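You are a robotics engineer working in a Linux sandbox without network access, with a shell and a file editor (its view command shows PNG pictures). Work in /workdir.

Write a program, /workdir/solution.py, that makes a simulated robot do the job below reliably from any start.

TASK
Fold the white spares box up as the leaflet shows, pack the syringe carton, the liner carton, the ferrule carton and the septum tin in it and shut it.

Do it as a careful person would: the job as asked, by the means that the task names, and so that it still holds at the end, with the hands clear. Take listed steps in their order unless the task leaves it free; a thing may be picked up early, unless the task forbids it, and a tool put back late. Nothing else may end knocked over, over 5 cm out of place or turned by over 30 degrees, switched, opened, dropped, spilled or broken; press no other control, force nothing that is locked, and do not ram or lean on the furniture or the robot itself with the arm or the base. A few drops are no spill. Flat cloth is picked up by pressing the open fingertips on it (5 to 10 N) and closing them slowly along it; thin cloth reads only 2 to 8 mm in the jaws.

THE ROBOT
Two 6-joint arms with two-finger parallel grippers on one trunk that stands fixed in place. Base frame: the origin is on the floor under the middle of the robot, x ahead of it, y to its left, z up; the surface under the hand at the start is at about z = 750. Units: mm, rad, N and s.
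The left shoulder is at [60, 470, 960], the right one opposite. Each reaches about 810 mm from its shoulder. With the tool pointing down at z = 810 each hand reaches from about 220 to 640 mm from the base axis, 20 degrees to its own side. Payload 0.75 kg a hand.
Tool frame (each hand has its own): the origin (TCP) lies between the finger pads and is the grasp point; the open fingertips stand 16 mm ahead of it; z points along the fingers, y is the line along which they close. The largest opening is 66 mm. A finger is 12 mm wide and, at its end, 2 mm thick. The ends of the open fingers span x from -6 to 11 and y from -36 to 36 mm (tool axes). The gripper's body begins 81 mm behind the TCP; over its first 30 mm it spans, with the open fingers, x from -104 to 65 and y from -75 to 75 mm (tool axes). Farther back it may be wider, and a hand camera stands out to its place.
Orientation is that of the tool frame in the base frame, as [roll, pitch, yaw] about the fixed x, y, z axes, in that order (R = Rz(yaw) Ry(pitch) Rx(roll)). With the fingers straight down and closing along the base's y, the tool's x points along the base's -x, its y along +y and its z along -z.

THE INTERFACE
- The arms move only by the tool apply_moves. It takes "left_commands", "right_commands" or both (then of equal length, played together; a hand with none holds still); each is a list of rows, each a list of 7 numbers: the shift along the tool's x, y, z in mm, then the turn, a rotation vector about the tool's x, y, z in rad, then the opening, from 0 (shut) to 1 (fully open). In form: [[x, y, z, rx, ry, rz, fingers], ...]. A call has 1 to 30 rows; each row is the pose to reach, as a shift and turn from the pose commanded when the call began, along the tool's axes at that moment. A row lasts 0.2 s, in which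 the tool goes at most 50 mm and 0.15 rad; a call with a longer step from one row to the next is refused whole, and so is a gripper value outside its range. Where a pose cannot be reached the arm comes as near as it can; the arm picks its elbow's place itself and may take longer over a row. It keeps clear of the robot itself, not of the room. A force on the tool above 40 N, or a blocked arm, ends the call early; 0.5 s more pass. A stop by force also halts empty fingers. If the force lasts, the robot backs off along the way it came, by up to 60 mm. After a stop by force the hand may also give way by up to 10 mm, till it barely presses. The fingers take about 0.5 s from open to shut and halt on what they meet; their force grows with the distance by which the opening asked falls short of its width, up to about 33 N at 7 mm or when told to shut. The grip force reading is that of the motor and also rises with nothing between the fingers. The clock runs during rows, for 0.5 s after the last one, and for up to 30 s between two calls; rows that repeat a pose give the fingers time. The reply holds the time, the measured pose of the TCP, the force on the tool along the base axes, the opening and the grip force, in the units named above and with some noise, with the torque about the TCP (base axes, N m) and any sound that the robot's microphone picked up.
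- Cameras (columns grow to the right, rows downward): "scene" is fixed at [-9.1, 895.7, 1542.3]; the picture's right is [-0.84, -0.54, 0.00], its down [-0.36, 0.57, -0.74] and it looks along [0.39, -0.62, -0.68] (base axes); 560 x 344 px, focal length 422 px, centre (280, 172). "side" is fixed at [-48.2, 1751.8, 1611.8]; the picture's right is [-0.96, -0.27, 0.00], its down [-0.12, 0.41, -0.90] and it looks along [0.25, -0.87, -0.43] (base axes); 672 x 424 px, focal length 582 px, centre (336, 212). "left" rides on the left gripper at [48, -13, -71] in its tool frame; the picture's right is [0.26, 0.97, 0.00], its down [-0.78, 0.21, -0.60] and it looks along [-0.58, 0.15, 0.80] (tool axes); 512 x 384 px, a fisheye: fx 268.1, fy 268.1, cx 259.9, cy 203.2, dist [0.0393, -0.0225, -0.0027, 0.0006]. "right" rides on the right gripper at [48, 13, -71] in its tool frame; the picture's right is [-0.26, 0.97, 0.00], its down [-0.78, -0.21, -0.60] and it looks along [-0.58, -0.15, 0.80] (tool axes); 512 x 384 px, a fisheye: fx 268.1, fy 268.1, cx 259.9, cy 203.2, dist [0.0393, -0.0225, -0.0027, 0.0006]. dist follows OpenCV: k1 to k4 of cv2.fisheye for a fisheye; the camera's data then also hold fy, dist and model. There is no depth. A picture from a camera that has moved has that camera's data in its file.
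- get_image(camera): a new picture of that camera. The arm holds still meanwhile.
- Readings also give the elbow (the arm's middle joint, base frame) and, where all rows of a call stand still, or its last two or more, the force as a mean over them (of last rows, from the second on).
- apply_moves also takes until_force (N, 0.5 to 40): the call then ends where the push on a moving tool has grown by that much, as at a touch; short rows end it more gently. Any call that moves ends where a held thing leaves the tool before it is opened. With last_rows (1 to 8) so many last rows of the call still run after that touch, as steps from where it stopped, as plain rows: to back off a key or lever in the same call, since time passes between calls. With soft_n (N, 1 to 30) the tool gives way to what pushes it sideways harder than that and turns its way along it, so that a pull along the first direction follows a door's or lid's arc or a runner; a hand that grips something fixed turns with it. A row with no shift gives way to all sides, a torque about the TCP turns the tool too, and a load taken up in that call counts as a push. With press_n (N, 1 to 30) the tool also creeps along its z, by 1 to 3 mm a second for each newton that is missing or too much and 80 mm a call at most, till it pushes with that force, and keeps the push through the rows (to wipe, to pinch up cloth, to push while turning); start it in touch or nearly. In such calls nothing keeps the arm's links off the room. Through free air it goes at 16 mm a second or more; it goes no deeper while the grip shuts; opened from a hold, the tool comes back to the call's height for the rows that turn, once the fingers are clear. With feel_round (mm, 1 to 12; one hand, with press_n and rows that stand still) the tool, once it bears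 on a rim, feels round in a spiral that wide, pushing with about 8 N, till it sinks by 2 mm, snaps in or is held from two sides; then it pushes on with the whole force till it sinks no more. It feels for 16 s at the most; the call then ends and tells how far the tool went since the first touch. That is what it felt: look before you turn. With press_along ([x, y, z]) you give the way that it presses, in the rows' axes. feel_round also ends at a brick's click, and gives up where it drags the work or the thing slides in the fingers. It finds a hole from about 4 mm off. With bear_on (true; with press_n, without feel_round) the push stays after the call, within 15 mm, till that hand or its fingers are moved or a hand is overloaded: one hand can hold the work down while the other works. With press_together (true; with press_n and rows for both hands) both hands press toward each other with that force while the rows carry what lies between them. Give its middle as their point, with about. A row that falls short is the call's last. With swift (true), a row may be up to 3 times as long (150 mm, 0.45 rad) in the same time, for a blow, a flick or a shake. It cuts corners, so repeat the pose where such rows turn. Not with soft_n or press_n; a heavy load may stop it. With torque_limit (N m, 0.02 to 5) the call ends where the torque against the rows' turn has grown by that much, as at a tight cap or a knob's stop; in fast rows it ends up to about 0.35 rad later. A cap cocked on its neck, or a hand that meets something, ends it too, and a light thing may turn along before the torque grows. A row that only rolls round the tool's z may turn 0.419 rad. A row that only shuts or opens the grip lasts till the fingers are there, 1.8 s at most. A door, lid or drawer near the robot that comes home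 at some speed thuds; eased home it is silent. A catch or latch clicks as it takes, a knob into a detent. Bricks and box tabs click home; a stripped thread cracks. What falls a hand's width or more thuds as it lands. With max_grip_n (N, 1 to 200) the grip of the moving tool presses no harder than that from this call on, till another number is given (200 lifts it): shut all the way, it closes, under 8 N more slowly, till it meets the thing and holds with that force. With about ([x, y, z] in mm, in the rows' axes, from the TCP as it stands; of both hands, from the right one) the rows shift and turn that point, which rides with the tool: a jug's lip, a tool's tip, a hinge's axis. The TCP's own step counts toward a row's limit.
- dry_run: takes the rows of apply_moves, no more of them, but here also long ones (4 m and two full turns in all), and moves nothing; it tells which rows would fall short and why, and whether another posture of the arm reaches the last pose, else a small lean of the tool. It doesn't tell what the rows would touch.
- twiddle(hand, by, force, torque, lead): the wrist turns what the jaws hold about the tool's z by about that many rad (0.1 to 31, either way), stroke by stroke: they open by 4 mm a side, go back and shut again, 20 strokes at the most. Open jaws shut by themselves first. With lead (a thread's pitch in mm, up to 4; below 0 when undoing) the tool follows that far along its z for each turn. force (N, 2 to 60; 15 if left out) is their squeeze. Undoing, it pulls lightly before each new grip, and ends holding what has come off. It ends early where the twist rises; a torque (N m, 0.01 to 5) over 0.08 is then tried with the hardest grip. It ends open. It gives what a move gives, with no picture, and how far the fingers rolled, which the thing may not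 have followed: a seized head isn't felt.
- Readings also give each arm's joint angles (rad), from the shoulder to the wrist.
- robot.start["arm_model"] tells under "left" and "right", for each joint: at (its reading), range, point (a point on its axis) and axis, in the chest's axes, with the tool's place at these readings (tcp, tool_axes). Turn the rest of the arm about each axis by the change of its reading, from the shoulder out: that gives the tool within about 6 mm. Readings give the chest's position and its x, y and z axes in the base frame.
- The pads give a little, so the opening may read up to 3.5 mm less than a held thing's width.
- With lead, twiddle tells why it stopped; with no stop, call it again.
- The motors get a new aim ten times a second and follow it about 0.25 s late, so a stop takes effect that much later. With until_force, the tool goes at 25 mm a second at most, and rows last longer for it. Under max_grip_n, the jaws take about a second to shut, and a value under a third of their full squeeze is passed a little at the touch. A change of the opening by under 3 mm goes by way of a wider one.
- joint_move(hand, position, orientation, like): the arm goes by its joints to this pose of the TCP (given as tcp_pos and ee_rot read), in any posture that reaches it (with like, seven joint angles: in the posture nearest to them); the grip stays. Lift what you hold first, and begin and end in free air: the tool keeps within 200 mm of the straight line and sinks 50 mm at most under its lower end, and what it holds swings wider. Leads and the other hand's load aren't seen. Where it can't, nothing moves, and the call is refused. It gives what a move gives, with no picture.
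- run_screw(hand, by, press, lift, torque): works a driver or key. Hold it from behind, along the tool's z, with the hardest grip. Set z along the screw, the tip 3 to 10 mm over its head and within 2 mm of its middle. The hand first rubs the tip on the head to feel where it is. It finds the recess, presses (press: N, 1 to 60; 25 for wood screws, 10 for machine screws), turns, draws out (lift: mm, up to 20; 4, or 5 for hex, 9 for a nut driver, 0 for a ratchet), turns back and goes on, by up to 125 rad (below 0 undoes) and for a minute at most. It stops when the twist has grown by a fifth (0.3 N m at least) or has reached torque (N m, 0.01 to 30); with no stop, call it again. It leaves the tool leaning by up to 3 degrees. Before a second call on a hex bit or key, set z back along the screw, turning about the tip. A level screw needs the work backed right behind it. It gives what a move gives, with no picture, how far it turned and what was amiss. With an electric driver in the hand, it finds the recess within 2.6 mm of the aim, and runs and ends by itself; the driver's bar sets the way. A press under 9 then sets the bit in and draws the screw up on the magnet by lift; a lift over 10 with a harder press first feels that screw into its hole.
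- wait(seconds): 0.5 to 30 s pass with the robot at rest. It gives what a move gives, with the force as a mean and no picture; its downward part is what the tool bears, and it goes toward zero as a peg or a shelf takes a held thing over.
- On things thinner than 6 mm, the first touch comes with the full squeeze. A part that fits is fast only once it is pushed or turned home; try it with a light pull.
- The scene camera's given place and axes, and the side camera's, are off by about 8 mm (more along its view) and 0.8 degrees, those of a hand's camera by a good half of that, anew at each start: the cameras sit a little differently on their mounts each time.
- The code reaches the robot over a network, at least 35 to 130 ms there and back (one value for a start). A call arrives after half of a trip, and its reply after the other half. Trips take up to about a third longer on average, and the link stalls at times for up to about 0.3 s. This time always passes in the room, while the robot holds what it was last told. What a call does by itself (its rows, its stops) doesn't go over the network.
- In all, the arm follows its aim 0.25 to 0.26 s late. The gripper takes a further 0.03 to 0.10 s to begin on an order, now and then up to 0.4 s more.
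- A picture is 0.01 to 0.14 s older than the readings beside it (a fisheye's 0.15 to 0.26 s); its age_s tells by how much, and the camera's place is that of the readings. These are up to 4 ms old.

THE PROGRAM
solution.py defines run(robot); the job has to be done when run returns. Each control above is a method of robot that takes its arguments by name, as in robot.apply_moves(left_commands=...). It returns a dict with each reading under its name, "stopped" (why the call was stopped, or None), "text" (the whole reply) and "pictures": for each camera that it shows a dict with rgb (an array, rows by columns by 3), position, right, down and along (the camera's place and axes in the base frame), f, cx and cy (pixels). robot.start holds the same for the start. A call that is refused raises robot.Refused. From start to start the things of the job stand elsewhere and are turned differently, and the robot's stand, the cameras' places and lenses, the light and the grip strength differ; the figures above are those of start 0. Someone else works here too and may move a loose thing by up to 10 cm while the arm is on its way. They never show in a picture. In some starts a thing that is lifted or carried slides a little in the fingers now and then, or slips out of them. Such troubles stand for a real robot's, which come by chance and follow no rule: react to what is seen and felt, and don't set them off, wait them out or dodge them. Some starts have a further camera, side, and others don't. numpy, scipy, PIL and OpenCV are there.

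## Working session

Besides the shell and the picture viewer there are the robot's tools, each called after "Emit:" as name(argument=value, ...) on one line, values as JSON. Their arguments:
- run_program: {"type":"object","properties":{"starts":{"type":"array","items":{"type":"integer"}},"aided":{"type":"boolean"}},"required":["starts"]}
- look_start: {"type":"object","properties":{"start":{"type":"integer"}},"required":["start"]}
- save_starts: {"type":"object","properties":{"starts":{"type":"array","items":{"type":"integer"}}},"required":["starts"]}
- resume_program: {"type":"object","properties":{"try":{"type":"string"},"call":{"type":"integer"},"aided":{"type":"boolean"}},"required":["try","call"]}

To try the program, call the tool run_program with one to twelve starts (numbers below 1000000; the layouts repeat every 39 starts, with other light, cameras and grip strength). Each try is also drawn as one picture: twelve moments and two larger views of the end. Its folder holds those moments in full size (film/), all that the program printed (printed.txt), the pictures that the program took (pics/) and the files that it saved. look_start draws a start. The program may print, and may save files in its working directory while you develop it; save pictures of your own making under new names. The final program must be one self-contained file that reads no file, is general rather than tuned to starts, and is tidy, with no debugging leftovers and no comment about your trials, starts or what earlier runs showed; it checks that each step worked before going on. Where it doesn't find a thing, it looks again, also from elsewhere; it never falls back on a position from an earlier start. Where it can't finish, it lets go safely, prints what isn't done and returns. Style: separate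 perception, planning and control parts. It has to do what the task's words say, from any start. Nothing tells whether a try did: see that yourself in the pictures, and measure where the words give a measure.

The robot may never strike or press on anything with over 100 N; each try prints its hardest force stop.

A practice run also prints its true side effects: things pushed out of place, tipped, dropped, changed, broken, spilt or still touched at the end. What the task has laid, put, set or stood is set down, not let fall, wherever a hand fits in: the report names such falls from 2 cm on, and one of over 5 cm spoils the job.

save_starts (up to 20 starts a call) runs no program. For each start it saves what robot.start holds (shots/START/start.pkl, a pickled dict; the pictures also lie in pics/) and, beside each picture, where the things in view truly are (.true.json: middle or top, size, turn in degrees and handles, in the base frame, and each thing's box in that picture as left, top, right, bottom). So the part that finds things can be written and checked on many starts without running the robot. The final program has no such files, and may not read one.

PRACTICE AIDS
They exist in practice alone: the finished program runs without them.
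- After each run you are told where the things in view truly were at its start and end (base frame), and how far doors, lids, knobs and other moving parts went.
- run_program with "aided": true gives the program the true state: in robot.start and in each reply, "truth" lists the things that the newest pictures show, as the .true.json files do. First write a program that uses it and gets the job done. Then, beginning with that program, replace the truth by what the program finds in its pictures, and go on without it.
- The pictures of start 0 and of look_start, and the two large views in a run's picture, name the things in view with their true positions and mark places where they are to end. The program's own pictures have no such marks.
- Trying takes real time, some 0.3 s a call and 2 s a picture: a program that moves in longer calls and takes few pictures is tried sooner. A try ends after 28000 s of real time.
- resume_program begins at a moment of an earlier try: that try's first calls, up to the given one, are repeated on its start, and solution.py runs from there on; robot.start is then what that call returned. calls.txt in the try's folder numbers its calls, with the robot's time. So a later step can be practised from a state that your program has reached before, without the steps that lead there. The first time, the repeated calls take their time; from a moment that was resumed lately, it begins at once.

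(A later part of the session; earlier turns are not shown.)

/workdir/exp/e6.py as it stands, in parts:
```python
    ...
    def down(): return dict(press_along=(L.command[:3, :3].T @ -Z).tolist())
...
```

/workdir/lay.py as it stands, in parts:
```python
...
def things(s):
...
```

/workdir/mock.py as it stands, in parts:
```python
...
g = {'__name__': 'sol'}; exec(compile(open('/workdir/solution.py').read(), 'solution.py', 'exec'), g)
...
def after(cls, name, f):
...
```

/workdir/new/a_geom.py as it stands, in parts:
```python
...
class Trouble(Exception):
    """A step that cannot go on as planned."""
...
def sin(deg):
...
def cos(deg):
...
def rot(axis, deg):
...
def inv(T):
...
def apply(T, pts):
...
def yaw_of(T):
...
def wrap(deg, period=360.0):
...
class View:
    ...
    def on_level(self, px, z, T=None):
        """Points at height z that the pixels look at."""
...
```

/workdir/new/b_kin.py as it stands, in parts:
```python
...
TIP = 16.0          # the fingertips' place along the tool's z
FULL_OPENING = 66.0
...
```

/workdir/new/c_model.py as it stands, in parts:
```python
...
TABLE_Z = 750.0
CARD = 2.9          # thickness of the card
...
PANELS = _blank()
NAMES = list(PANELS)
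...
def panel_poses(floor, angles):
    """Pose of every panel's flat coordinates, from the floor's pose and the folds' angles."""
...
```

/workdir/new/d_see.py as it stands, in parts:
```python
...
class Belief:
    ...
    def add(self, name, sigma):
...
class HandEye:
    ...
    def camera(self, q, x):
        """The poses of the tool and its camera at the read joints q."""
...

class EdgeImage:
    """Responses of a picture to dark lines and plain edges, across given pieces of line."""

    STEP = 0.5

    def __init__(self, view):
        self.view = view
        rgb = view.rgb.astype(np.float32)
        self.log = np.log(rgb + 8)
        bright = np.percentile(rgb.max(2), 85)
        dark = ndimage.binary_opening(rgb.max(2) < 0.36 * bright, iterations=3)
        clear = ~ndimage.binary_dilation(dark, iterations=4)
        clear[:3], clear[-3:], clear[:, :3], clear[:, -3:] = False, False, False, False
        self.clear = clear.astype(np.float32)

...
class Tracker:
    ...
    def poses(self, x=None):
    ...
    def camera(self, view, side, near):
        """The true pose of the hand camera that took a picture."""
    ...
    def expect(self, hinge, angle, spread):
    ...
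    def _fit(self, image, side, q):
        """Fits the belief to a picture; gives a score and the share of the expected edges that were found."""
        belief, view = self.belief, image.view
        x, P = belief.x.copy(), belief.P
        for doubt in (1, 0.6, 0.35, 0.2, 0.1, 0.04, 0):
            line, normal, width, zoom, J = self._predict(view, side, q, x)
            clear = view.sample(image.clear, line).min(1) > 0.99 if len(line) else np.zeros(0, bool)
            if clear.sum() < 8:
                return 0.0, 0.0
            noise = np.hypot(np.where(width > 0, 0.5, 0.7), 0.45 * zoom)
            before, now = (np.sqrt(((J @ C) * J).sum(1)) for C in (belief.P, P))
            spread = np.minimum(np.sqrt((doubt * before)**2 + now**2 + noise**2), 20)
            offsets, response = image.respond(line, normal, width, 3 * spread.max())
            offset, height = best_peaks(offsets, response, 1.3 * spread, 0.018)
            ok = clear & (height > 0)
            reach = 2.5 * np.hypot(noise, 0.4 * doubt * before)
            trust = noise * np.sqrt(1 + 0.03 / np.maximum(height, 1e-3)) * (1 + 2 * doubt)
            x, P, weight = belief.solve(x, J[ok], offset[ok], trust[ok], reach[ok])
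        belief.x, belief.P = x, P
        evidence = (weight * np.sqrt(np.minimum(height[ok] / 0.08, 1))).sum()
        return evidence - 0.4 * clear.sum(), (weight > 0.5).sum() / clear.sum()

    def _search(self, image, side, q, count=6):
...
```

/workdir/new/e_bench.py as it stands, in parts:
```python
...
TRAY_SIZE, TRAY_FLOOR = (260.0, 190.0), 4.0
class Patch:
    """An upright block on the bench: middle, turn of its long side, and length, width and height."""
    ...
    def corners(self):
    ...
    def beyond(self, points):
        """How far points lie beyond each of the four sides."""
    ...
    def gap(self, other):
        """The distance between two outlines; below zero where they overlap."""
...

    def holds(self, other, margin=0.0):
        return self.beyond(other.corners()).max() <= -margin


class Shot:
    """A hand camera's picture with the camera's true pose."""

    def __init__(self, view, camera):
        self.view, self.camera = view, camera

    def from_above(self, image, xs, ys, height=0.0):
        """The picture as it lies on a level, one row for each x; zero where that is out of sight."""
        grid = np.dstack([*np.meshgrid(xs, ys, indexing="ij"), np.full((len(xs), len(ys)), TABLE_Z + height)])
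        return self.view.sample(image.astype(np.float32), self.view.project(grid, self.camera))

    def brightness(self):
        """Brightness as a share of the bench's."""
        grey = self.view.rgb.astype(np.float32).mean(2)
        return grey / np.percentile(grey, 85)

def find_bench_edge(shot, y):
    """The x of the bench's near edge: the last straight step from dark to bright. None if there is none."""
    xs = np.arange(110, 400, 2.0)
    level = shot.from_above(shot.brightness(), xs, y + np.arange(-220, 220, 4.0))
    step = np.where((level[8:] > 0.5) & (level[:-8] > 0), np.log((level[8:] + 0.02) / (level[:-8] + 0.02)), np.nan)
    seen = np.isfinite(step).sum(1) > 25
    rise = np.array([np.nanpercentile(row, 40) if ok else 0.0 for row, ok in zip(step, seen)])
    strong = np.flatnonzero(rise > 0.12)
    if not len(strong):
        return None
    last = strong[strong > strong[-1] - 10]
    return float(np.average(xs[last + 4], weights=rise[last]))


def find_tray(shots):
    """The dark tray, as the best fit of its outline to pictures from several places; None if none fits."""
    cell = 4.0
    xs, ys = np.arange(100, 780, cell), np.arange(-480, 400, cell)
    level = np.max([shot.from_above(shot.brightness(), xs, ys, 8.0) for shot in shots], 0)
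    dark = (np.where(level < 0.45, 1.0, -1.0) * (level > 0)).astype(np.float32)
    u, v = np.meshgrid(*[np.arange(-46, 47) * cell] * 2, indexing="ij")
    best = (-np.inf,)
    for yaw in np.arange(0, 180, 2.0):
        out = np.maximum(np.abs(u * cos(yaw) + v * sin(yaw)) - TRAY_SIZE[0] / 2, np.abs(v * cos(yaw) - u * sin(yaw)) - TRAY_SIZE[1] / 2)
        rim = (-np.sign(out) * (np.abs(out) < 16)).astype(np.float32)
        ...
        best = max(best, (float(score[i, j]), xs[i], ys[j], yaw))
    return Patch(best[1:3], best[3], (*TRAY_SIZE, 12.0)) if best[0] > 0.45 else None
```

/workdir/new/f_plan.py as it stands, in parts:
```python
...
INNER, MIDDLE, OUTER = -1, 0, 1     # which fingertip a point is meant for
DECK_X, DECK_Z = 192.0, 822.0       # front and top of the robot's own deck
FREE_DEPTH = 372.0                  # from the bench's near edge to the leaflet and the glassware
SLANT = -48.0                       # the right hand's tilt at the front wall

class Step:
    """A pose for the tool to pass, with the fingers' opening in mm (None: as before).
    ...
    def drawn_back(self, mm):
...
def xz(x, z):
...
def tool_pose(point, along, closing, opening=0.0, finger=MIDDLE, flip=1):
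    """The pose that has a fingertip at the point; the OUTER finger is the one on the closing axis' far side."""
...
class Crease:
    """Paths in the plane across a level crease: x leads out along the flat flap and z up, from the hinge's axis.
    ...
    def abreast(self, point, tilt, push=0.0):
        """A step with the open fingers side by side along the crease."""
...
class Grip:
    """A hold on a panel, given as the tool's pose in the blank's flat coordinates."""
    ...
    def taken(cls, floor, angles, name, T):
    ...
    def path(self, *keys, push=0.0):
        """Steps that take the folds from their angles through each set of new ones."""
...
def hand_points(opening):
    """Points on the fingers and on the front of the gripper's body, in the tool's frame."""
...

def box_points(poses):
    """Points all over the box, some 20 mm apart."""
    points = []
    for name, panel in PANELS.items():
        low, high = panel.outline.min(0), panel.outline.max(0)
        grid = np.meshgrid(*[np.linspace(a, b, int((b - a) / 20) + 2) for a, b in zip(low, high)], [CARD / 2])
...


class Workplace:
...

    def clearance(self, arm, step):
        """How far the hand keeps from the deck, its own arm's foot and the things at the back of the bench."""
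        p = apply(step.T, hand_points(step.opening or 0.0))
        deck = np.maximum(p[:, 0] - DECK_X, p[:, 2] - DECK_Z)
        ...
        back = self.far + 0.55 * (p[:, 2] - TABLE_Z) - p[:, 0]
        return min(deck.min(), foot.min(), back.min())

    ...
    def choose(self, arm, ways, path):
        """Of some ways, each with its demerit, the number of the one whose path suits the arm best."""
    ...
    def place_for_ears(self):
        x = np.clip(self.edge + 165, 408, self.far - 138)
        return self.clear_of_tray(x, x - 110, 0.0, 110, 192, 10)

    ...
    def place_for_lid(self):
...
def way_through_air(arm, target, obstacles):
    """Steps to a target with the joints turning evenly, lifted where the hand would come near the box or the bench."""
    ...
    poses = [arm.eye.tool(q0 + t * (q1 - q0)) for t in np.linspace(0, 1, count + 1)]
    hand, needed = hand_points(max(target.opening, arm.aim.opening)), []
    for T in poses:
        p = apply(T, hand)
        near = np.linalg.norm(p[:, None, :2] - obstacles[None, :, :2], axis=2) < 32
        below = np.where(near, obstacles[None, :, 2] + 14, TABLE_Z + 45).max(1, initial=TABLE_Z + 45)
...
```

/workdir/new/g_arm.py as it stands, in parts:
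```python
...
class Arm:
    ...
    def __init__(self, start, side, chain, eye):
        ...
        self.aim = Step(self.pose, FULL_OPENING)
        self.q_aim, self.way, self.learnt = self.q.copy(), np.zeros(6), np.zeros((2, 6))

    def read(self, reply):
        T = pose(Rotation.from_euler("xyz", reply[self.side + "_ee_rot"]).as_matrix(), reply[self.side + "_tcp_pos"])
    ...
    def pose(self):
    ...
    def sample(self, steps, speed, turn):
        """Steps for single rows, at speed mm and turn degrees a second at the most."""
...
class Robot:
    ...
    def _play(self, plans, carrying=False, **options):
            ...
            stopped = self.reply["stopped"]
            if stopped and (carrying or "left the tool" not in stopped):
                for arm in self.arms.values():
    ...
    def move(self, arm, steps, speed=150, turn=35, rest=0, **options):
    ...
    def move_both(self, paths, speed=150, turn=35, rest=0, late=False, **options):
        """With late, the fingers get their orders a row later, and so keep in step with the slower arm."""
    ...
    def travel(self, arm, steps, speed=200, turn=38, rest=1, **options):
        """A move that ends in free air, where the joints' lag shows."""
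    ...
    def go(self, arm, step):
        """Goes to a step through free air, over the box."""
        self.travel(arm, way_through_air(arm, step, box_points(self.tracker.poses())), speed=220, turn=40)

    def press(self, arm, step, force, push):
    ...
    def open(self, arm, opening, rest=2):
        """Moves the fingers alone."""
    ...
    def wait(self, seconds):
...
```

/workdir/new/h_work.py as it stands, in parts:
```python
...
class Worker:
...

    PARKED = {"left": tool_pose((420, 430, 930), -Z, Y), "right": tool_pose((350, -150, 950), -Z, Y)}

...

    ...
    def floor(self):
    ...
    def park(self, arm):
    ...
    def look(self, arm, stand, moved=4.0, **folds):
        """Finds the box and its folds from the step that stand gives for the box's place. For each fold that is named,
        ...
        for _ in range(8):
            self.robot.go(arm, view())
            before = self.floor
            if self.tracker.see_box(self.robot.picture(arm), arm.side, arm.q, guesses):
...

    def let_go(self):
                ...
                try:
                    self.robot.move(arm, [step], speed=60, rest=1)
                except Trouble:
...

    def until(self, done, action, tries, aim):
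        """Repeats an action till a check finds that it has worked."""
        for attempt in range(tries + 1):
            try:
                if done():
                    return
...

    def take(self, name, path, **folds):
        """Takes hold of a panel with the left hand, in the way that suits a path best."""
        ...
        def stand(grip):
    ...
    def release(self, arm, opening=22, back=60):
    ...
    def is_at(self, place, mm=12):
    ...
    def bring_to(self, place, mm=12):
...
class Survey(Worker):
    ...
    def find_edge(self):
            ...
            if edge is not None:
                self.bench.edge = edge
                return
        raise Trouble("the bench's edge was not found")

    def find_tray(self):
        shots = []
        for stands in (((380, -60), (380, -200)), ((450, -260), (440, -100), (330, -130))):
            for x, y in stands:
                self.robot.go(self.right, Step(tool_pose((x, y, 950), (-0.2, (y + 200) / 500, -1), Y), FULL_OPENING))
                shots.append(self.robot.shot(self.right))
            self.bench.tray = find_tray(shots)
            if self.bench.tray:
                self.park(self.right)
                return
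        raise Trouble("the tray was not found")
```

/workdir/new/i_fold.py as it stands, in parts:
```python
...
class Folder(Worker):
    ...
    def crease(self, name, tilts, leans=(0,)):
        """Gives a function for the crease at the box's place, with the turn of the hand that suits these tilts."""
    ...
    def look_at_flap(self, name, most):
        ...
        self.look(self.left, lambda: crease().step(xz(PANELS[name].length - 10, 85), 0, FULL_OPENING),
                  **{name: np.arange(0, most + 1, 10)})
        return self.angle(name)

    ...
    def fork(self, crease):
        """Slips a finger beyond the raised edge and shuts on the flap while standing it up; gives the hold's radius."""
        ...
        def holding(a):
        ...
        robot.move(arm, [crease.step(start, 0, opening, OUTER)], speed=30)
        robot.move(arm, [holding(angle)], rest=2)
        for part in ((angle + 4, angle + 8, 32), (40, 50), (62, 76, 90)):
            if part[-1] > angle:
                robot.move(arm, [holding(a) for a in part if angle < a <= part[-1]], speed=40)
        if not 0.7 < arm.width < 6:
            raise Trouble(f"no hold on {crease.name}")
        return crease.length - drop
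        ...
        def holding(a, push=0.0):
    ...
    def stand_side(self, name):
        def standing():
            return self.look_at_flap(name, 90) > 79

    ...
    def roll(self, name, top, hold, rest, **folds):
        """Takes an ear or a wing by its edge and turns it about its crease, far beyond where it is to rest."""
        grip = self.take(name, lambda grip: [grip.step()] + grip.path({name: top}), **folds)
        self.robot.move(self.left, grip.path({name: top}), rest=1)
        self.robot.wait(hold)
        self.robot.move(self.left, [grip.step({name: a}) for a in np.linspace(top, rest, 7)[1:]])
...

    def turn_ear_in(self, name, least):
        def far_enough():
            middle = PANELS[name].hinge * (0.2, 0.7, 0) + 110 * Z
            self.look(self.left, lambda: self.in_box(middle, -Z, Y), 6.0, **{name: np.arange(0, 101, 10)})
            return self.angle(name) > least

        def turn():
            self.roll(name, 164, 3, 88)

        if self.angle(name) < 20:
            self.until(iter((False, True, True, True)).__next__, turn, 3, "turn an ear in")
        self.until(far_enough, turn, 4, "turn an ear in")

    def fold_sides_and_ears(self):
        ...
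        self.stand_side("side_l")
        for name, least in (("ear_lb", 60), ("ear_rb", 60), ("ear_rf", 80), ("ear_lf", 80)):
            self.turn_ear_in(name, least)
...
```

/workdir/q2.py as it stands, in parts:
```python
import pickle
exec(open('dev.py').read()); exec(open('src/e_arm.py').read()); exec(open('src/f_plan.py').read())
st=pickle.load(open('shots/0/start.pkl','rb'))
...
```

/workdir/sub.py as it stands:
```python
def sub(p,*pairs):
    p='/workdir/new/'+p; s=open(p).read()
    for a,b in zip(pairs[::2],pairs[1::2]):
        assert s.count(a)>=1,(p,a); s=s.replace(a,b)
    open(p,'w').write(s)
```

View /workdir/v/a.png

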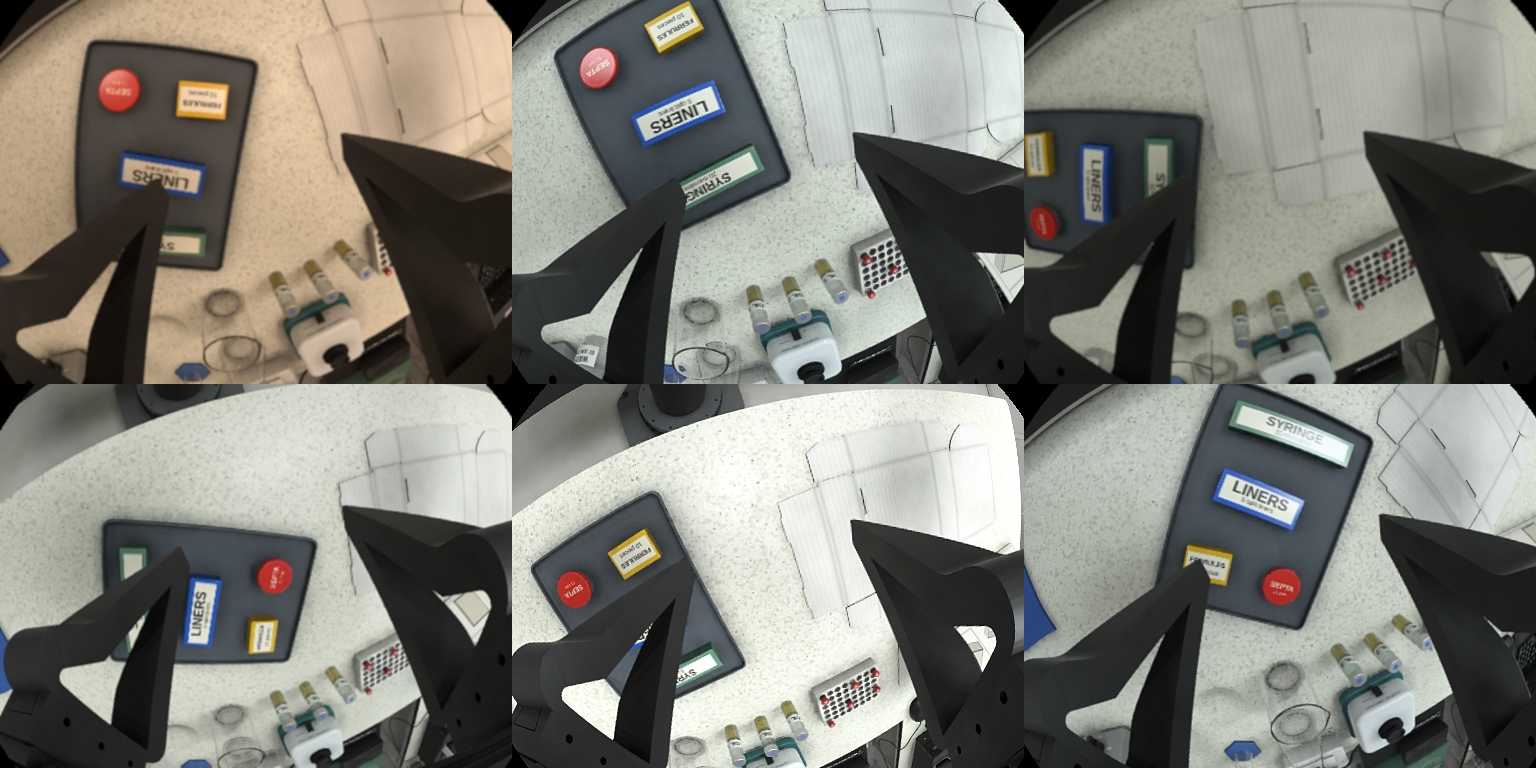

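```bash
cd /workdir; cp -r new new_bak1; cat > /tmp/ed.py <<'E'
import sys; sys.path.insert(0,'/workdir')
from sub import sub
# ---- model: things
open('/workdir/new/c_model.py','a').write('''

class Thing:
    """A thing to pack: its size, its colour and its slot on the box's floor."""

    def __init__(self, name, size, hue, saturation, slot, is_round=False):
        self.name, self.size, self.slot, self.is_round = name, size, slot, is_round
        self.hue, self.saturation = hue, saturation


THINGS = [Thing("syringe carton", (135, 30, 20), 143, 0.22, (0, -35)),
          Thing("liner carton", (92, 36, 18), 224, 0.5, (-24, 9)),
          Thing("ferrule carton", (50, 36, 18), 46, 0.5, (-22, 49)),
          Thing("septum tin", (44, 44, 20), 2, 0.42, (51, 24), is_round=True)]
''')
sub('d_see.py',
'''class EdgeImage:
''','''def colour_masks(view):
    """For each thing the pixels that have its colour, once the light's tint is taken out."""
    rgb = cv2.GaussianBlur(view.rgb.astype(np.float32), (0, 0), 0.6)
    darkest = rgb.min(2)
    white = np.median(rgb[darkest >= np.percentile(darkest, 85)], 0)
    hue, saturation, value = cv2.split(cv2.cvtColor(rgb / white, cv2.COLOR_RGB2HSV))
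    return {thing: ndimage.binary_opening((np.abs(wrap(hue - thing.hue)) < 20) & (saturation > thing.saturation)
                                          & (saturation * value > 0.25 * thing.saturation + 0.02), np.ones((2, 2)))
            for thing in THINGS}


def blobs(mask):
    """The pixels of each patch of a mask, the largest first."""
    labels, count = ndimage.label(ndimage.binary_dilation(mask, iterations=3))
    found = [np.argwhere(mask & (labels == k + 1))[:, ::-1] for k in range(count)]
    return sorted((px for px in found if len(px) > 40), key=len, reverse=True)


class EdgeImage:
''',
'''        clear = ~ndimage.binary_dilation(dark, iterations=4)
''','''        covered = dark.astype(np.uint8)
        for mask in colour_masks(view).values():
            for px in blobs(mask):
                cv2.fillConvexPoly(covered, cv2.convexHull(px.astype(np.int32)), 1)
        clear = ~ndimage.binary_dilation(covered, iterations=4)
        self.burnt = ndimage.uniform_filter((rgb.min(2) > 243).astype(np.float32), 7)
''',
'''        return evidence - 0.4 * clear.sum(), (weight > 0.5).sum() / clear.sum()
''','''        found = np.zeros(len(ok), bool)
        found[ok] = weight > 0.5
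        expected = max((found | (clear & (view.sample(image.burnt, line).mean(1) < 0.5))).sum(), 8)
        return evidence - 0.4 * expected, found.sum() / expected
''')
sub('e_bench.py',
'''    def holds(self, other, margin=0.0):
        return self.beyond(other.corners()).max() <= -margin
''','''    def holds(self, other, margin=0.0):
        return self.beyond(other.corners()).max() <= -margin

    def distance(self, points):
        """About how far points keep from the block; below zero inside it."""
        return np.maximum(self.beyond(points).max(1), points[:, 2] - TABLE_Z - self.base - self.size[2])

    def outline(self, is_round):
        """Points round the foot and round the top."""
        if is_round:
            angles = np.arange(0, 360, 15.0)
            foot = apply(self.pose, np.c_[cos(angles), sin(angles), 0 * angles] * self.size[0] / 2)
        else:
            foot = self.corners()
        return np.vstack([foot, foot + self.size[2] * Z])

    def at(self, middle, yaw, base):
        return Patch(middle, yaw, self.size, base)
''',
'''    return Patch(best[1:3], best[3], (*TRAY_SIZE, 12.0)) if best[0] > 0.45 else None
''','''    return Patch(best[1:3], best[3], (*TRAY_SIZE, 12.0)) if best[0] > 0.45 else None


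def fit_thing(shot, thing, px, size, base):
    """The block of a size whose silhouette fits some pixels best, and by how many mm it misses them."""
    eye, top = shot.camera[:3, 3], TABLE_Z + base + size[2]
    angles = np.arange(0, 360, 7.5)
    ways = np.array([cos(angles), sin(angles)])
    seen = shot.view.on_level(px, top, shot.camera)[:, :2]
    extent = (seen @ ways).max(0)

    def misses(p):
        points = Patch(p[:2], p[2], size, base).outline(thing.is_round) - eye
        return ((eye + points * (top - eye[2]) / points[:, 2:])[:, :2] @ ways).max(0) - extent

    middle, _, turn = cv2.minAreaRect(seen.astype(np.float32))
    fit = min((least_squares(misses, (*middle, turn + quarter), loss="soft_l1", f_scale=2.0, max_nfev=30)
               for quarter in (0, 90)), key=lambda fit: fit.cost)
    return Patch(fit.x[:2], fit.x[2], size, base), float(np.sqrt(np.mean(fit.fun**2)))


def find_thing(shot, thing, bench):
    """Where a thing lies and how badly (mm) it fits what is seen of it; None if the picture does not show it."""
    parts = []
    for px in blobs(colour_masks(shot.view)[thing]):
        points = shot.view.on_level(px, TABLE_Z + thing.size[2], shot.camera)
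        if bench.has_room_at(points.mean(0)) and np.ptp(points, axis=0).max() < 1.5 * thing.size[0] + 20:
            parts.append((px, points))
    fits = []
    for px, points in parts[:3]:
        whole = np.vstack([p for p, others in parts if np.linalg.norm(others - points.mean(0), axis=1).max() < 0.8 * thing.size[0]] + [px])
        length, width, height = thing.size
        base = bench.level_at(points.mean(0))
        fits.append(fit_thing(shot, thing, whole, thing.size, base))
        if not thing.is_round:
            on_side, misfit = fit_thing(shot, thing, whole, (length, height, width), base)
            fits.append((on_side, 1.5 * misfit + 1.0))
    return min((fit for fit in fits if fit[1] < 0.25 * thing.size[0]), key=lambda fit: fit[1], default=None)
''',
'''    return float(np.average(xs[last + 4], weights=rise[last]))''','''    return float(np.average(xs[last + 4], weights=rise[last]))''')
sub('f_plan.py',
'''    def clearance(self, arm, step):
        """How far the hand keeps from the deck, its own arm's foot and the things at the back of the bench."""
''','''    def has_room_at(self, point):
        """Whether a point lies on the free part of the bench."""
        return self.edge - 25 < point[0] < self.far + 25 and -520 < point[1] < 660

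    def level_at(self, point):
        return TRAY_FLOOR if self.tray.beyond([point]).max() < 0 else 0.0

    def clearance(self, arm, step):
        """How far the hand keeps from the deck, the bench, its own arm's foot and the things at the back."""
''',
'''        return min(deck.min(), foot.min(), back.min())''','''        return min(deck.min(), foot.min(), back.min(), p[-BODY_POINTS:, 2].min() - TABLE_Z + 10)''',
'''SLANT = -48.0 ''','''BODY_POINTS = 25                    # the last so many of a hand's points lie on the gripper's body
SLANT = -48.0 ''',
'''def box_points(poses):
    """Points all over the box, some 20 mm apart."""
    points = []
    for name, panel in PANELS.items():
''','''def box_points(poses, names=NAMES):
    """Points all over the box, or over some of its panels, some 20 mm apart."""
    points = []
    for name in names:
        panel = PANELS[name]
''',
'''    hand, needed = hand_points(max(target.opening, arm.aim.opening)), []
''','''    hand, needed = hand_points(max(target.opening, arm.aim.opening)), []
    if arm.load is not None:
        hand = np.vstack([hand, arm.load])
''')
open('/workdir/new/f_plan.py','a').write('''

class Hold:
    """A way to hold a thing from above: across its width or its length, with the fingers tilted in their own plane."""

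    def __init__(self, size, across, tilt):
        self.width, self.tilt = size[across], tilt
        turn = rot(Z, 0 if across else 90)
        along = turn @ xz(sin(tilt), -cos(tilt))
        height = max(size[2] - 22, 4.5) + 4.8 * sin(abs(tilt))
        self.T = tool_pose(height * Z + 8 * along * (1, 1, 0), along, turn @ Y)

    def step(self, patch, turn, opening):
        """The hold on a thing that lies as the patch does, or turned into itself."""
        return Step(patch.pose @ pose(rot(Z, turn)) @ self.T, opening)

    def around(self, patch, turn, gap):
        return self.step(patch, turn, min(self.width + 2 * gap, FULL_OPENING))


class Packing:
    """Where things are to go and how they are held, given the box and where the other things lie."""

    WALLS = [((0, -78), (183, 10)), ((0, 79), (183, 6)), ((-92, 0), (4, 163)), ((92, 0), (4, 163))]
    FINGER = [(0, 2.4, 5), (8, 5.6, 7), (15, 8.5, 9), (30, 14.6, 13), (48, 19, 14), (70, 24, 15)]

    def __init__(self, bench, poses, others):
        self.bench, self.floor, self.others = bench, poses["floor"], others
        self.walls = [self.in_box(middle, 0, (*size, 55), 0.0) for middle, size in self.WALLS]
        self.inside = self.in_box((0, 2), 0, (180, 150, 55), 0.0)
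        self.lid = box_points(poses, ("lid", "wing_l", "wing_r", "flap"))

    def in_box(self, middle, yaw, size, base=CARD):
        return Patch(apply(self.floor, (*middle, 0)), yaw_of(self.floor) + yaw, size, base)

    def room(self, step):
        """How far the hand keeps from the box and the other things."""
        fingers = [(k * x, s * (step.opening / 2 + y), TIP - back) for back, y, x in self.FINGER for k in (-1, 0, 1) for s in (-1, 1)]
        points = apply(step.T, np.vstack([fingers, hand_points(step.opening)[-BODY_POINTS:]]))
        to_lid = np.linalg.norm(points[:, None] - self.lid, axis=2).min() - 14
        return min([to_lid] + [block.distance(points).min() for block in self.walls + self.others])

    def best_turn(self, arm, thing, hold, patch, gap):
        """Of the turns of a thing into itself the one that suits the arm best, after its merit."""
        def merit(turn):
            step = hold.around(patch, turn, gap)
            ease = self.bench.ease(arm, [step, step.raised(75)])
            return ease if ease < 0 else min(ease, 0.8 + min(self.room(step), 2) / 10)

        return max((merit(turn), turn) for turn in range(0, 360, 18 if thing.is_round else 180))

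    def transfer(self, arm, thing, origin, goal):
        """The best way to take a thing to a goal: merit, hold, turn at the origin, turn at the goal."""
        ways = []
        for across in (1,) if thing.is_round or origin.size[0] > 56 else (1, 0):
            for tilt in (0, -10, 10, -20, 20):
                hold = Hold(origin.size, across, tilt)
                taking, setting = self.best_turn(arm, thing, hold, origin, 6), self.best_turn(arm, thing, hold, goal, 2.5)
                ways.append((min(taking[0], setting[0]) - abs(tilt) / 100, hold, taking[1], setting[1]))
        return max(ways, key=lambda way: way[0])

    def slot(self, thing, size):
        """A thing's place in the box: its own slot, or the nearest free one, or else on top of the others."""
        shifts = sorted(itertools.product(range(-100, 101, 4), repeat=2), key=lambda d: np.hypot(*d))
        for shift in shifts:
            middle = np.add(thing.slot, shift)
            if np.all(np.abs(middle - (0, 8)) + np.divide(size[:2], 2) <= (78, 63)):
                patch = self.in_box(middle, 0, size)
                if all(patch.gap(other) > 1 for other in self.others):
                    return patch
        patch = self.in_box((0, 0), 0, size)
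        patch.base = max(other.base + other.size[2] for other in self.others if patch.gap(other) < 2)
        return patch

    def handover(self, arms, thing, origin):
        """A free place, on the tray or beside it, to which the one arm can bring a thing for the other."""
        spots = itertools.product(np.arange(self.bench.edge + 70, 480, 20), range(-100, 141, 20), range(0, 180, 30))
        tray, best = self.bench.tray, (-np.inf, None)
        for x, y, yaw in sorted(spots, key=lambda s: np.hypot(s[0] - 330, 1.5 * (s[1] - 10))):
            spot = origin.at((x, y), yaw, self.bench.level_at((x, y, 0)))
            if (tray.holds(spot, 24) or tray.gap(spot) > 24) and all(spot.gap(o) > 22 for o in self.others + self.walls):
                there = self.transfer(arms[0], thing, origin, spot)[0]
                merit = there if there < best[0] else min(there, self.transfer(arms[1], thing, spot, self.slot(thing, origin.size))[0])
                best = max(best, (merit, spot), key=lambda option: option[0])
                if merit > 0.45:
                    break
        if best[0] < 0:
            raise Trouble(f"no place to hand the {thing.name} over")
        return best[1]
''')
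sub('g_arm.py',
'''        self.q_aim, self.way, self.learnt = self.q.copy(), np.zeros(6), np.zeros((2, 6))
''','''        self.q_aim, self.way, self.learnt = self.q.copy(), np.zeros(6), np.zeros((2, 6))
        self.load = None        # the outline of what it carries, in the tool's frame
''',
'''            if stopped and (carrying or "left the tool" not in stopped):''','''            if stopped and (carrying or "left the tool" not in stopped or any(arm.load is not None for arm in plans)):''',
'''        self.travel(arm, way_through_air(arm, step, box_points(self.tracker.poses())), speed=220, turn=40)
''','''        panels = NAMES if arm.load is None else ("floor", "front", "top", "side_l", "side_r")
        self.travel(arm, way_through_air(arm, step, box_points(self.tracker.poses(), panels)), speed=220, turn=40)
''')
sub('h_work.py',
'''tool_pose((420, 430, 930), -Z, Y), "right": tool_pose((350, -150, 950), -Z, Y)}''','''tool_pose((400, 330, 1010), -Z, Y), "right": tool_pose((340, -230, 950), -Z, Y)}''',
'''            self.robot.go(arm, view())
''','''            self.robot.go(arm, Step(view().T, stand().opening))
''',
'''    def until(self, done, action, tries, aim):
        """Repeats an action till a check finds that it has worked."""
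        for attempt in range(tries + 1):
            try:
                if done():''','''    def until(self, done, action, tries, aim, act_first=False):
        """Repeats an action till a check finds that it has worked."""
        for attempt in range(tries + 1):
            try:
                if not (act_first and attempt == 0) and done():''',
'''                self.bench.edge = edge
''','''                hidden_by_deck = edge < DECK_X + 15
                self.bench.edge = DECK_X - 12 if hidden_by_deck else edge + 6
''',
'''        for stands in (((380, -60), (380, -200)), ((450, -260), (440, -100), (330, -130))):
            for x, y in stands:
                self.robot.go(self.right, Step(tool_pose((x, y, 950), (-0.2, (y + 200) / 500, -1), Y), FULL_OPENING))
                shots.append(self.robot.shot(self.right))
            self.bench.tray = find_tray(shots)
            if self.bench.tray:
                self.park(self.right)
                return
''','''        self.park(self.right)
        for stands in (((430, 110), (400, 20)), ((470, 60), (340, 0))):
            for x, y in stands:
                self.robot.go(self.left, Step(tool_pose((x, y, 950), (0, -0.25, -1), (1, -0.3, 0)), FULL_OPENING))
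                shots.append(self.robot.shot(self.left))
            self.bench.tray = find_tray(shots)
            if self.bench.tray:
                return
''')
sub('i_fold.py',
'''        robot.move(arm, [holding(angle)], rest=2)
''','''        robot.move(arm, [holding(angle)], rest=2, max_grip_n=11)
''',
'''        if not 0.7 < arm.width < 6:
            raise Trouble(f"no hold on {crease.name}")''','''        robot.move(arm, [arm.aim], rest=1, max_grip_n=200)
        if not 0.7 < arm.width < 6:
            raise Trouble(f"no hold on {crease.name}")''',
'''look_at_flap(name, 90) > 79''','''look_at_flap(name, 90) > 75''',
'''                  **{name: np.arange(0, most + 1, 10)})''','''                  7.0, **{name: np.arange(0, most + 1, 10)})''',
'''        self.robot.move(self.left, grip.path({name: top}), rest=1)
''','''        self.robot.move(self.left, grip.path({name: top}, push=3 if name.startswith("ear") else 0), rest=1)
''',
'''    def turn_ear_in(self, name, least):
        def far_enough():
            middle = PANELS[name].hinge * (0.2, 0.7, 0) + 110 * Z
            self.look(self.left, lambda: self.in_box(middle, -Z, Y), 6.0, **{name: np.arange(0, 101, 10)})
            return self.angle(name) > least

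        def turn():
            self.roll(name, 164, 3, 88)

        if self.angle(name) < 20:
            self.until(iter((False, True, True, True)).__next__, turn, 3, "turn an ear in")
        self.until(far_enough, turn, 4, "turn an ear in")
''','''    def look_at_ear(self, name):
        middle = PANELS[name].hinge * (0.2, 0.7, 0) + 110 * Z
        self.look(self.left, lambda: self.in_box(middle, -Z, Y), 6.0, **{name: np.arange(0, 101, 10)})
        return self.angle(name)

    def turn_ear_in(self, name, least):
        def turn():
            self.bring_to(self.bench.place_for_ears(), 28)
            self.roll(name, 166, 3, 88)

        self.until(lambda: self.look_at_ear(name) > least, turn, 4, "turn an ear in", act_first=True)
''',
'''("ear_rf", 80), ("ear_lf", 80)''','''("ear_rf", 78), ("ear_lf", 78)''')
sub('h_work.py','''                    self.robot.move(arm, [step], speed=60, rest=1)''','''                    self.robot.move(arm, [step], speed=60, rest=1, max_grip_n=200)''')
sub('f_plan.py','x = np.clip(self.edge + 165, 408, self.far - 138)','x = np.clip(self.edge + 165, 400, self.far - 148)')
E
python3 /tmp/ed.py
cat > new/j_lid.py <<'E'


class Lid(Folder):
    """The right hand holds the box by its front wall while the left one raises the back, creases the lid and shuts it."""

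    def pin_box(self):
        def on_ridge(x, z, push=0.0):
            return Crease(self.floor, "front", -1, along=-55).step(xz(x, z), SLANT, 0.5, push=push)

        if not self.right.aim.push:
            self.bring_to(self.bench.place_for_lid(), 25)
            self.robot.go(self.right, on_ridge(20, 110))
            self.robot.travel(self.right, [on_ridge(-15, 64)], speed=80)
            self.robot.move(self.right, [on_ridge(-15, 53, 15)], speed=25, rest=1)

    def unpin_box(self):
        self.robot.move(self.right, [self.right.aim.raised(12), self.right.aim.raised(30).drawn_back(40)], speed=80)

    def see(self, **folds):
        self.look(self.left, lambda: self.in_box((0, 215, 260), (0, -0.4, -1), Y), **folds)

    def square_ear(self, name):
        """The back wall only stands upright if the ears are out of its way."""
        def turn():
            self.pin_box()
            self.roll(name, 160, 5, 95)

        self.until(lambda: self.look_at_ear(name) > 88, turn, 3, "turn a back ear in")

    def lift_by_flap(self):
        arm, robot = self.left, self.robot
        upright = ({"back": 45, "lid": 30, "flap": 20}, {"back": 88, "lid": 35, "flap": 0})
        resting = {"back": 44, "lid": 16, "flap": 20}

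        def pinch():
            self.pin_box()
            self.pinch("flap")

        self.pin_box()
        if self.angle("back") > 6:
            grip = self.take("flap", lambda grip: [grip.step()] + grip.path(*upright))
            steps = grip.path(*upright)
        else:
            self.until(lambda: self.look_at_flap("flap", 60) > self.RAISED, pinch, 8, "lift the lid's flap")
            self.pin_box()
            self.fork(self.crease("flap", range(-20, 61, 10))())
            grip = Grip.taken(self.floor, {**self.tracker.angles(), "back": 0, "lid": 0, "flap": 90}, "flap", arm.aim.T)
            steps = grip.path({"back": 5, "lid": 18, "flap": 67}, *upright)
        robot.move(arm, steps, speed=80, turn=20, rest=1, carrying=True)
        robot.wait(4)
        robot.move(arm, Grip(grip.floor, upright[1], "flap", grip.held).path(resting), speed=80, turn=25, rest=1)
        for name, angle in resting.items():
            self.tracker.expect(name, angle, 5)
        self.release(arm, 30)

    def raise_back(self):
        def raised():
            self.see(back=(40, 25, 12, 0), lid=(12, 0), flap=(20, 45))
            return self.angle("back") > 33

        for name in ("ear_lb", "ear_rb"):
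            self.square_ear(name)
        self.until(raised, self.lift_by_flap, 4, "raise the back wall", act_first=True)

    def fold_wing(self, name):
        tops = iter((160, 163, 166, 168))

        def folded():
            self.see(**{name: (90, 75, 60, 40, 20, 0), "flap": (-5, 15)})
            return self.angle(name) > 86

        def fold():
            self.pin_box()
            self.roll(name, next(tops), 5, 92)

        self.until(folded, fold, 4, "fold a wing in", act_first=True)

    def fold_flap(self):
        """The flap is to stay springy, for it holds the lid shut by pressing on the front wall."""
        def folded():
            self.see(flap=(55, 40, 20, 0))
            return self.angle("flap") > 44

        def fold():
            self.pin_box()
            back = self.angle("back")
            bent, resting = {"back": back - 15, "flap": 100}, {"back": back, "flap": 55}
            grip = self.take("flap", lambda grip: [grip.step()] + grip.path(bent))
            self.robot.move(self.left, grip.path(bent), rest=1)
            self.robot.wait(3)
            self.robot.move(self.left, Grip(grip.floor, {**grip.angles, **bent}, "flap", grip.held).path(resting))
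            self.tracker.expect("flap", 55, 5)
            self.release(self.left, 30)

        self.until(folded, fold, 3, "fold the lid's flap", act_first=True)

    def fold_wings_and_flap(self):
        for name in ("wing_l", "wing_r"):
            self.fold_wing(name)
        self.fold_flap()
        self.unpin_box()
        self.park(self.right)

    def close(self):
        """The left hand pushes the back up and the lid over from behind; the right hand backs the box,
        tucks the flap in behind the front wall and presses the lid down."""
        left, right, robot = self.left, self.right, self.robot
        self.look(left, lambda: self.in_box((0, -20, 215), -Z, Y))
        if not self.is_at(self.bench.place_for_lid(), 25):
            self.bring_to(self.bench.place_for_lid(), 25)
        plan = Closing(self.floor, self.tracker.angles())
        plan.left_flip = (1, -1)[self.bench.choose(left, [(1, 0), (-1, 0)], plan.pushing_up)]
        plan.right_flip = (1, -1)[self.bench.choose(right, [(1, 0), (-1, 0)], lambda flip: [plan.in_front(-88, 42, flip=flip)])]
        robot.go(right, plan.in_front(-110, 100, 45))
        robot.travel(right, [plan.in_front(-100, 42, 45)], speed=80)
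        robot.travel(right, [plan.in_front(-86.5, 42, 45)], speed=40)
        steps = plan.pushing_up(plan.left_flip)
        robot.go(left, steps[0])
        robot.move(left, steps[1:-2], speed=65, rest=1)
        robot.move(left, steps[-2:], speed=40, turn=15, rest=1)
        robot.move(right, [plan.in_front(-125, 55), plan.in_front(-130, 100)], speed=80, rest=1)
        robot.travel(right, [plan.on_flap(64, self.angle("flap"), 8)], speed=60)
        robot.move(right, [plan.on_flap(64, 70), plan.in_front(-75, 86), plan.in_front(-62, 82)], speed=25, rest=1)
        for y, z, tilt in ((-61, 72, 33), (-62, 63, 27)):
            robot.move_both({right: [plan.in_front(y, z)], left: [plan.behind(84, 35, tilt)]}, speed=15, turn=10, rest=1)
        robot.move(right, [plan.in_front(-85, 68), plan.in_front(-100, 100)], speed=40)
        robot.move(left, [plan.behind(84, 35, 20), plan.behind(83, 35, 17)], speed=40, turn=15, rest=1)
        robot.move(right, [plan.in_front(-66, 80)], speed=60)
        robot.move(right, [plan.in_front(-66, 56, push=9)], speed=25, rest=2)
        robot.move(left, [plan.behind(83, 35, 25), plan.behind(100, 40, 35), plan.behind(110, 140, 35)], speed=50, turn=20)
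        robot.move(right, [plan.in_front(-66, 68), plan.in_front(-110, 130)], speed=40)

    def shut(self):
        def is_shut():
            self.robot.wait(4)
            self.tracker.expect("back", 88, 3)
            self.tracker.expect("lid", 93, 3)
            self.look(self.left, lambda: self.in_box((0, 40, 230), (-0.25, 0, -1), Y), 8.0,
                      back=(88, 50), lid=(93, 75, 50, 25), flap=(85, 55))
            return self.angle("back") > 82 and self.angle("back") + self.angle("lid") > 176

        self.until(is_shut, self.close, 4, "shut the lid", act_first=True)
E
cat >> new/f_plan.py <<'E'


class Closing:
    """Steps of both hands for shutting the lid, in the box's plane of symmetry."""

    def __init__(self, floor, angles):
        self.floor, self.slope = floor, angles["back"] + 0.75 * angles["lid"]
        self.left_flip = self.right_flip = 1

    def behind(self, y, z, tilt, finger=INNER, flip=None):
        """The open left hand, one finger above the other; the lower one is the inner."""
        T = tool_pose((0, y, z), (0, -sin(tilt), -cos(tilt)), (0, -cos(tilt), sin(tilt)), FULL_OPENING, finger, flip or self.left_flip)
        return Step(self.floor @ T, FULL_OPENING)

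    def in_front(self, y, z, tilt=50, push=0.0, flip=None):
        """The open right hand, its fingers abreast."""
        T = tool_pose((0, y, z), (0, sin(tilt), -cos(tilt)), X, flip=flip or self.right_flip)
        return Step(self.floor @ T, FULL_OPENING, push)

    def on_flap(self, lid, flap, gap=0.0):
        T = panel_poses(pose(), {"back": 90, "lid": lid, "flap": flap})["flap"]
        outward = -T[:3, 2]
        return self.in_front(*(apply(T, (0, 318, 0)) + outward * (gap + 4.8 * abs(outward @ (0, cos(50), sin(50)))))[1:])

    def pushing_up(self, flip):
        """The upper finger slides down the lid's back till the back wall stands; then the hand tips the lid over."""
        def under_lid(slope, r):
            y, z = Crease.on_flap(slope, r, 4)[::2]
            return self.behind(81.5 + y, z, 55 if slope < 60 else 58, OUTER, flip)

        start = self.slope - 10
        sliding = [under_lid(slope, r) for slope, r in ((60, 163), (72, 143)) if slope > start + 2]
        return ([under_lid(start - 4, 235), under_lid(start, 228), under_lid(start + 2, 188)] + sliding + [under_lid(85, 118)]
                + [self.behind(y, 35, tilt, INNER, flip) for y, tilt in ((100, 58), (86, 58), (85, 48), (85, 39))])
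E
cat > new/k_pack.py <<'E'


# =====================================================================================
# Control: packing
# =====================================================================================

class Packer(Worker):
    """The left hand lays the things into the box; the right hand brings it those that lie out of its reach."""

    def __init__(self, robot, bench):
        super().__init__(robot, bench)
        self.places = {}

    def plan(self, thing):
        return Packing(self.bench, self.tracker.poses(), [patch for other, patch in self.places.items() if other is not thing])

    def is_in_box(self, thing):
        return thing in self.places and self.plan(thing).inside.holds(self.places[thing], -4)

    def survey(self, thing):
        """Looks for a thing all over the bench, and notes where the others lie."""
        stands = [(self.right, x, y) for x, y in ((400, -120), (380, -260), (460, -200), (330, -20), (330, -380))]
        stands += [(self.left, x, y) for x, y in ((400, 90), (420, 220), (480, 130), (330, 300), (450, 420))]
        self.places.pop(thing, None)
        misfits = dict.fromkeys(self.places, 3.0)
        for arm, x, y in stands:
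            self.park(self.left if arm is self.right else self.right)
            self.robot.go(arm, Step(tool_pose((x, y, 940 if y < 150 else 990), (-0.1, 0, -1), Y), FULL_OPENING))
            shot = self.robot.shot(arm)
            for other in THINGS:
                fit = find_thing(shot, other, self.bench)
                if fit and fit[1] < misfits.get(other, np.inf) and not self.is_in_box(other):
                    self.places[other], misfits[other] = fit
            if misfits.get(thing, np.inf) < 4 and len(self.places) == len(THINGS):
                return
        if thing not in self.places:
            raise Trouble(f"the {thing.name} was not found")

    def sight(self, arm, thing):
        """Notes where the hand's camera shows a thing; tells whether it shows all of it."""
        fit = find_thing(self.robot.shot(arm), thing, self.bench)
        if fit is None:
            self.places.pop(thing, None)
            raise Trouble(f"the {thing.name} is no longer where it was")
        old, new = self.places.get(thing), fit[0]
        if old:
            new.yaw = old.yaw + (0 if thing.is_round else wrap(new.yaw - old.yaw, 180))
        self.places[thing] = new
        return fit[1] < 3.5

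    def pick(self, arm, thing, hold, turn):
        """Takes a thing up; False if it was found to lie otherwise than planned for."""
        robot, planned = self.robot, self.places[thing]
        for height in (70, 50, 90):
            before = self.places[thing]
            robot.go(arm, hold.step(before, turn, FULL_OPENING).raised(height))
            whole, now = self.sight(arm, thing), self.places[thing]
            if np.linalg.norm(now.middle - planned.middle) > 30 or abs(now.yaw - planned.yaw) > 15 or np.any(now.size != planned.size):
                return False
            if whole and np.linalg.norm(now.middle - before.middle) < 10:
                break
        around = hold.around(now, turn, 7)
        robot.travel(arm, [around.raised(28)], speed=120)
        robot.move(arm, [around], speed=50, rest=1)
        robot.open(arm, 0)
        if abs(arm.width + 1.5 - hold.width) > 4:
            raise Trouble(f"no hold on the {thing.name}")
        arm.load = apply(inv(around.T), now.outline(False))
        robot.move(arm, [Step(around.T, 0).raised(34)], speed=90)
        return True

    def set_down(self, arm, hold, turn, place):
        self.robot.travel(arm, [hold.step(place, turn, 0).raised(mm) for mm in (arm.aim.T[2, 3] - hold.step(place, turn, 0).T[2, 3], 24)], speed=70)
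        self.robot.move(arm, [Step(hold.step(place, turn, 0).T, 0, 3)], speed=30, rest=1)
        arm.load = None
        self.robot.open(arm, hold.width + 5)
        self.robot.move(arm, [Step(arm.aim.T, hold.width + 5).raised(mm) for mm in (24, 75)], speed=90)

    def transfer(self, arm, thing, goal):
        """Takes a thing to the place that goal gives. Should that go wrong with the thing in hand, it is put back."""
        origin = self.places[thing]
        merit, hold, taking, setting = self.plan(thing).transfer(arm, thing, origin, goal())
        if merit < -0.5:
            raise Trouble(f"the {arm.side} arm cannot get at the {thing.name}")
        self.park(self.right if arm is self.left else self.left)
        if not self.pick(arm, thing, hold, taking):
            return False
        try:
            if arm is self.left:
                self.look(arm, lambda: hold.step(goal(), setting, 0).raised(68))
            else:
                self.robot.go(arm, hold.step(goal(), setting, 0).raised(40))
            self.set_down(arm, hold, setting, goal())
        except Trouble:
            self.put_back(arm, thing, hold, taking)
            raise
        self.places[thing] = goal()
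        return True

    def put_back(self, arm, thing, hold, turn):
        try:
            if arm.load is not None and arm.width > hold.width - 8:
                self.robot.go(arm, hold.step(self.places[thing], turn, 0).raised(40))
                self.set_down(arm, hold, turn, self.places[thing])
            else:
                self.places.pop(thing)
        finally:
            arm.load = None

    def lay_in(self, thing):
        def slot():
            return self.plan(thing).slot(thing, self.places[thing].size)

        for _ in range(5):
            if thing not in self.places:
                self.survey(thing)
            plan, origin = self.plan(thing), self.places[thing]
            if plan.transfer(self.left, thing, origin, slot())[0] > 0.25 or origin.middle[1] > 130:
                if self.transfer(self.left, thing, slot):
                    return
            else:
                spot = plan.handover((self.right, self.left), thing, origin)
                self.transfer(self.right, thing, lambda: spot)

    def see_inside(self):
        """Looks into the box and notes the things that lie there."""
        self.look(self.left, lambda: self.in_box((0, 0, 150), (-0.3, 0, -1), Y))
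        shot = self.robot.shot(self.left)
        for thing in THINGS:
            fit = find_thing(shot, thing, self.bench)
            if fit and self.plan(thing).inside.distance(fit[0].corners()).min() < 0:
                self.places[thing] = fit[0]
            elif self.is_in_box(thing):
                del self.places[thing]

    def pack(self):
        def packed(thing):
            self.see_inside()
            return self.is_in_box(thing)

        for thing in THINGS:
            self.until(lambda: packed(thing), lambda: self.lay_in(thing), 5, f"pack the {thing.name}", act_first=True)
        for thing in THINGS:
            if not self.is_in_box(thing):
                self.until(lambda: packed(thing), lambda: self.lay_in(thing), 3, f"pack the {thing.name}")
E
cat > new/y_job.py <<'E'


# =====================================================================================
# The job
# =====================================================================================

def stages(robot, bench):
    survey, folder, front, lid, packer = (part(robot, bench) for part in (Survey, Folder, FrontWall, Lid, Packer))
    return [("cameras", survey.settle_cameras), ("blank", survey.find_blank), ("edge", survey.find_edge), ("tray", survey.find_tray),
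            ("ears", folder.fold_sides_and_ears), ("front", front.fold), ("back", lid.raise_back), ("wings", lid.fold_wings_and_flap),
            ("pack", packer.pack), ("shut", lid.shut)]
E
./mk "LAST='front'" && for s in 0 3 14 21; do python3 mock.py $s; done
```

```text
ok
mock 0 edge 225 322 s 181 calls
mock 3 edge 225 322 s 181 calls
mock 14 edge 175 333 s 186 calls
mock 21 edge 275 335 s 185 callsMOCK big joint step left [-0.03 -0.02 -0.11  0.59  0.15 -0.61] [ 0.54  0.42  1.96 -0.4   0.39 -0.86]
```

```bash
cd /workdir; python3 - <<'E'
from sub import sub
sub('h_work.py','(((430, 110), (400, 20)), ((470, 60), (340, 0)))','(((430, 190), (380, 70)), ((470, 90), (340, 0)))','(0, -0.25, -1), (1, -0.3, 0)','(0, -0.1, -1), (1, -0.3, 0)')
E
cat > mock_more.py <<'E'
WORLD = {}
for th in g['THINGS']:
    t = TH.get(th.name) or {'centre': [400, -150], 'yaw': 0, 'size': [1, 0]}
    WORLD[th] = g['Patch'](t['centre'], t['yaw'] + (0 if t['size'][0] >= t['size'][1] else 90), th.size, 4.0)
g['find_thing'] = lambda shot, th, bench: (copy.deepcopy(WORLD[th]), 1.0)
def moved(self, r, arm, th, goal):
    if r: WORLD[th] = self.places[th]; print('MOCK', arm.side[0], th.name[:3], self.places[th].middle.round(), end='; ', file=sys.stderr)
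after('Packer', 'transfer', moved)
after('Lid', 'lift_by_flap', lambda self, r: None)
E
./mk && for s in 0 3 14 21 6 17; do python3 mock.py $s; grep STATE /tmp/mock_start$s/more.txt | tail -4 | tr '\n' ' '; echo; done 2>&1 | cut -c1-330
```

```text
ok
mock 0 edge 225 589 s 330 calls
      5 Trying again to pack the syringe carton: no hold on the syringe carton
      1 TROUBLE could not pack the syringe carton
STATE ears call 147 225s cpu 2 real 1 STATE front call 210 320s cpu 2 real 2 STATE back call 277 408s cpu 3 real 2 STATE wings call 314 480s cpu 4 real 3 
mock 3 edge 225 589 s 330 calls
      5 Trying again to pack the syringe carton: no hold on the syringe carton
      1 TROUBLE could not pack the syringe carton
STATE ears call 147 225s cpu 2 real 2 STATE front call 210 319s cpu 3 real 2 STATE back call 277 407s cpu 3 real 3 STATE wings call 314 479s cpu 4 real 3 
MOCK big joint step left [-0.03 -0.02 -0.11  0.59  0.15 -0.61] [ 0.54  0.42  1.96 -0.4   0.39 -0.86]
mock 14 edge 175 601 s 335 calls
      5 Trying again to pack the syringe carton: no hold on the syringe carton
      1 TROUBLE could not pack the syringe carton
STATE ears call 153 236s cpu 2 real 2 STATE front call 216 330s cpu 3 real 2 STATE back call 283 418s cpu 3 real 3 STATE wings call 320 490s cpu 4 real 3 
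mock 21 edge 275 616 s 340 calls
      5 Trying again to pack the syringe carton: no hold on the syringe carton
      1 TROUBLE could not pack the syringe carton
STATE ears call 152 237s cpu 3 real 2 STATE front call 215 333s cpu 3 real 3 STATE back call 290 435s cpu 4 real 3 STATE wings call 327 506s cpu 5 real 4 
MOCK partial sweep 80
mock 6 edge 175 698 s 372 calls
      5 Trying again to pack the syringe carton: no hold on the syringe carton
      1 TROUBLE could not pack the syringe carton
STATE ears call 154 238s cpu 2 real 2 STATE front call 245 376s cpu 3 real 2 STATE back call 320 479s cpu 4 real 3 STATE wings call 357 549s cpu 5 real 4 
MOCK big joint step left [ 0.02 -0.    0.07 -0.66 -0.02  0.67] [ 0.35  0.5   2.02 -1.54  0.21  0.25]
MOCK partial sweep 43
MOCK partial sweep 43
MOCK partial sweep 43
MOCK partial sweep 43
mock 17 edge 275 368 s 202 calls
      1 TROUBLE could not lock the front wall
STATE blank call 12 23s cpu 1 real 0 STATE edge call 14 26s cpu 1 real 0 STATE tray call 19 36s cpu 1 real 0 STATE ears call 152 240s cpu 2 real 2 
```

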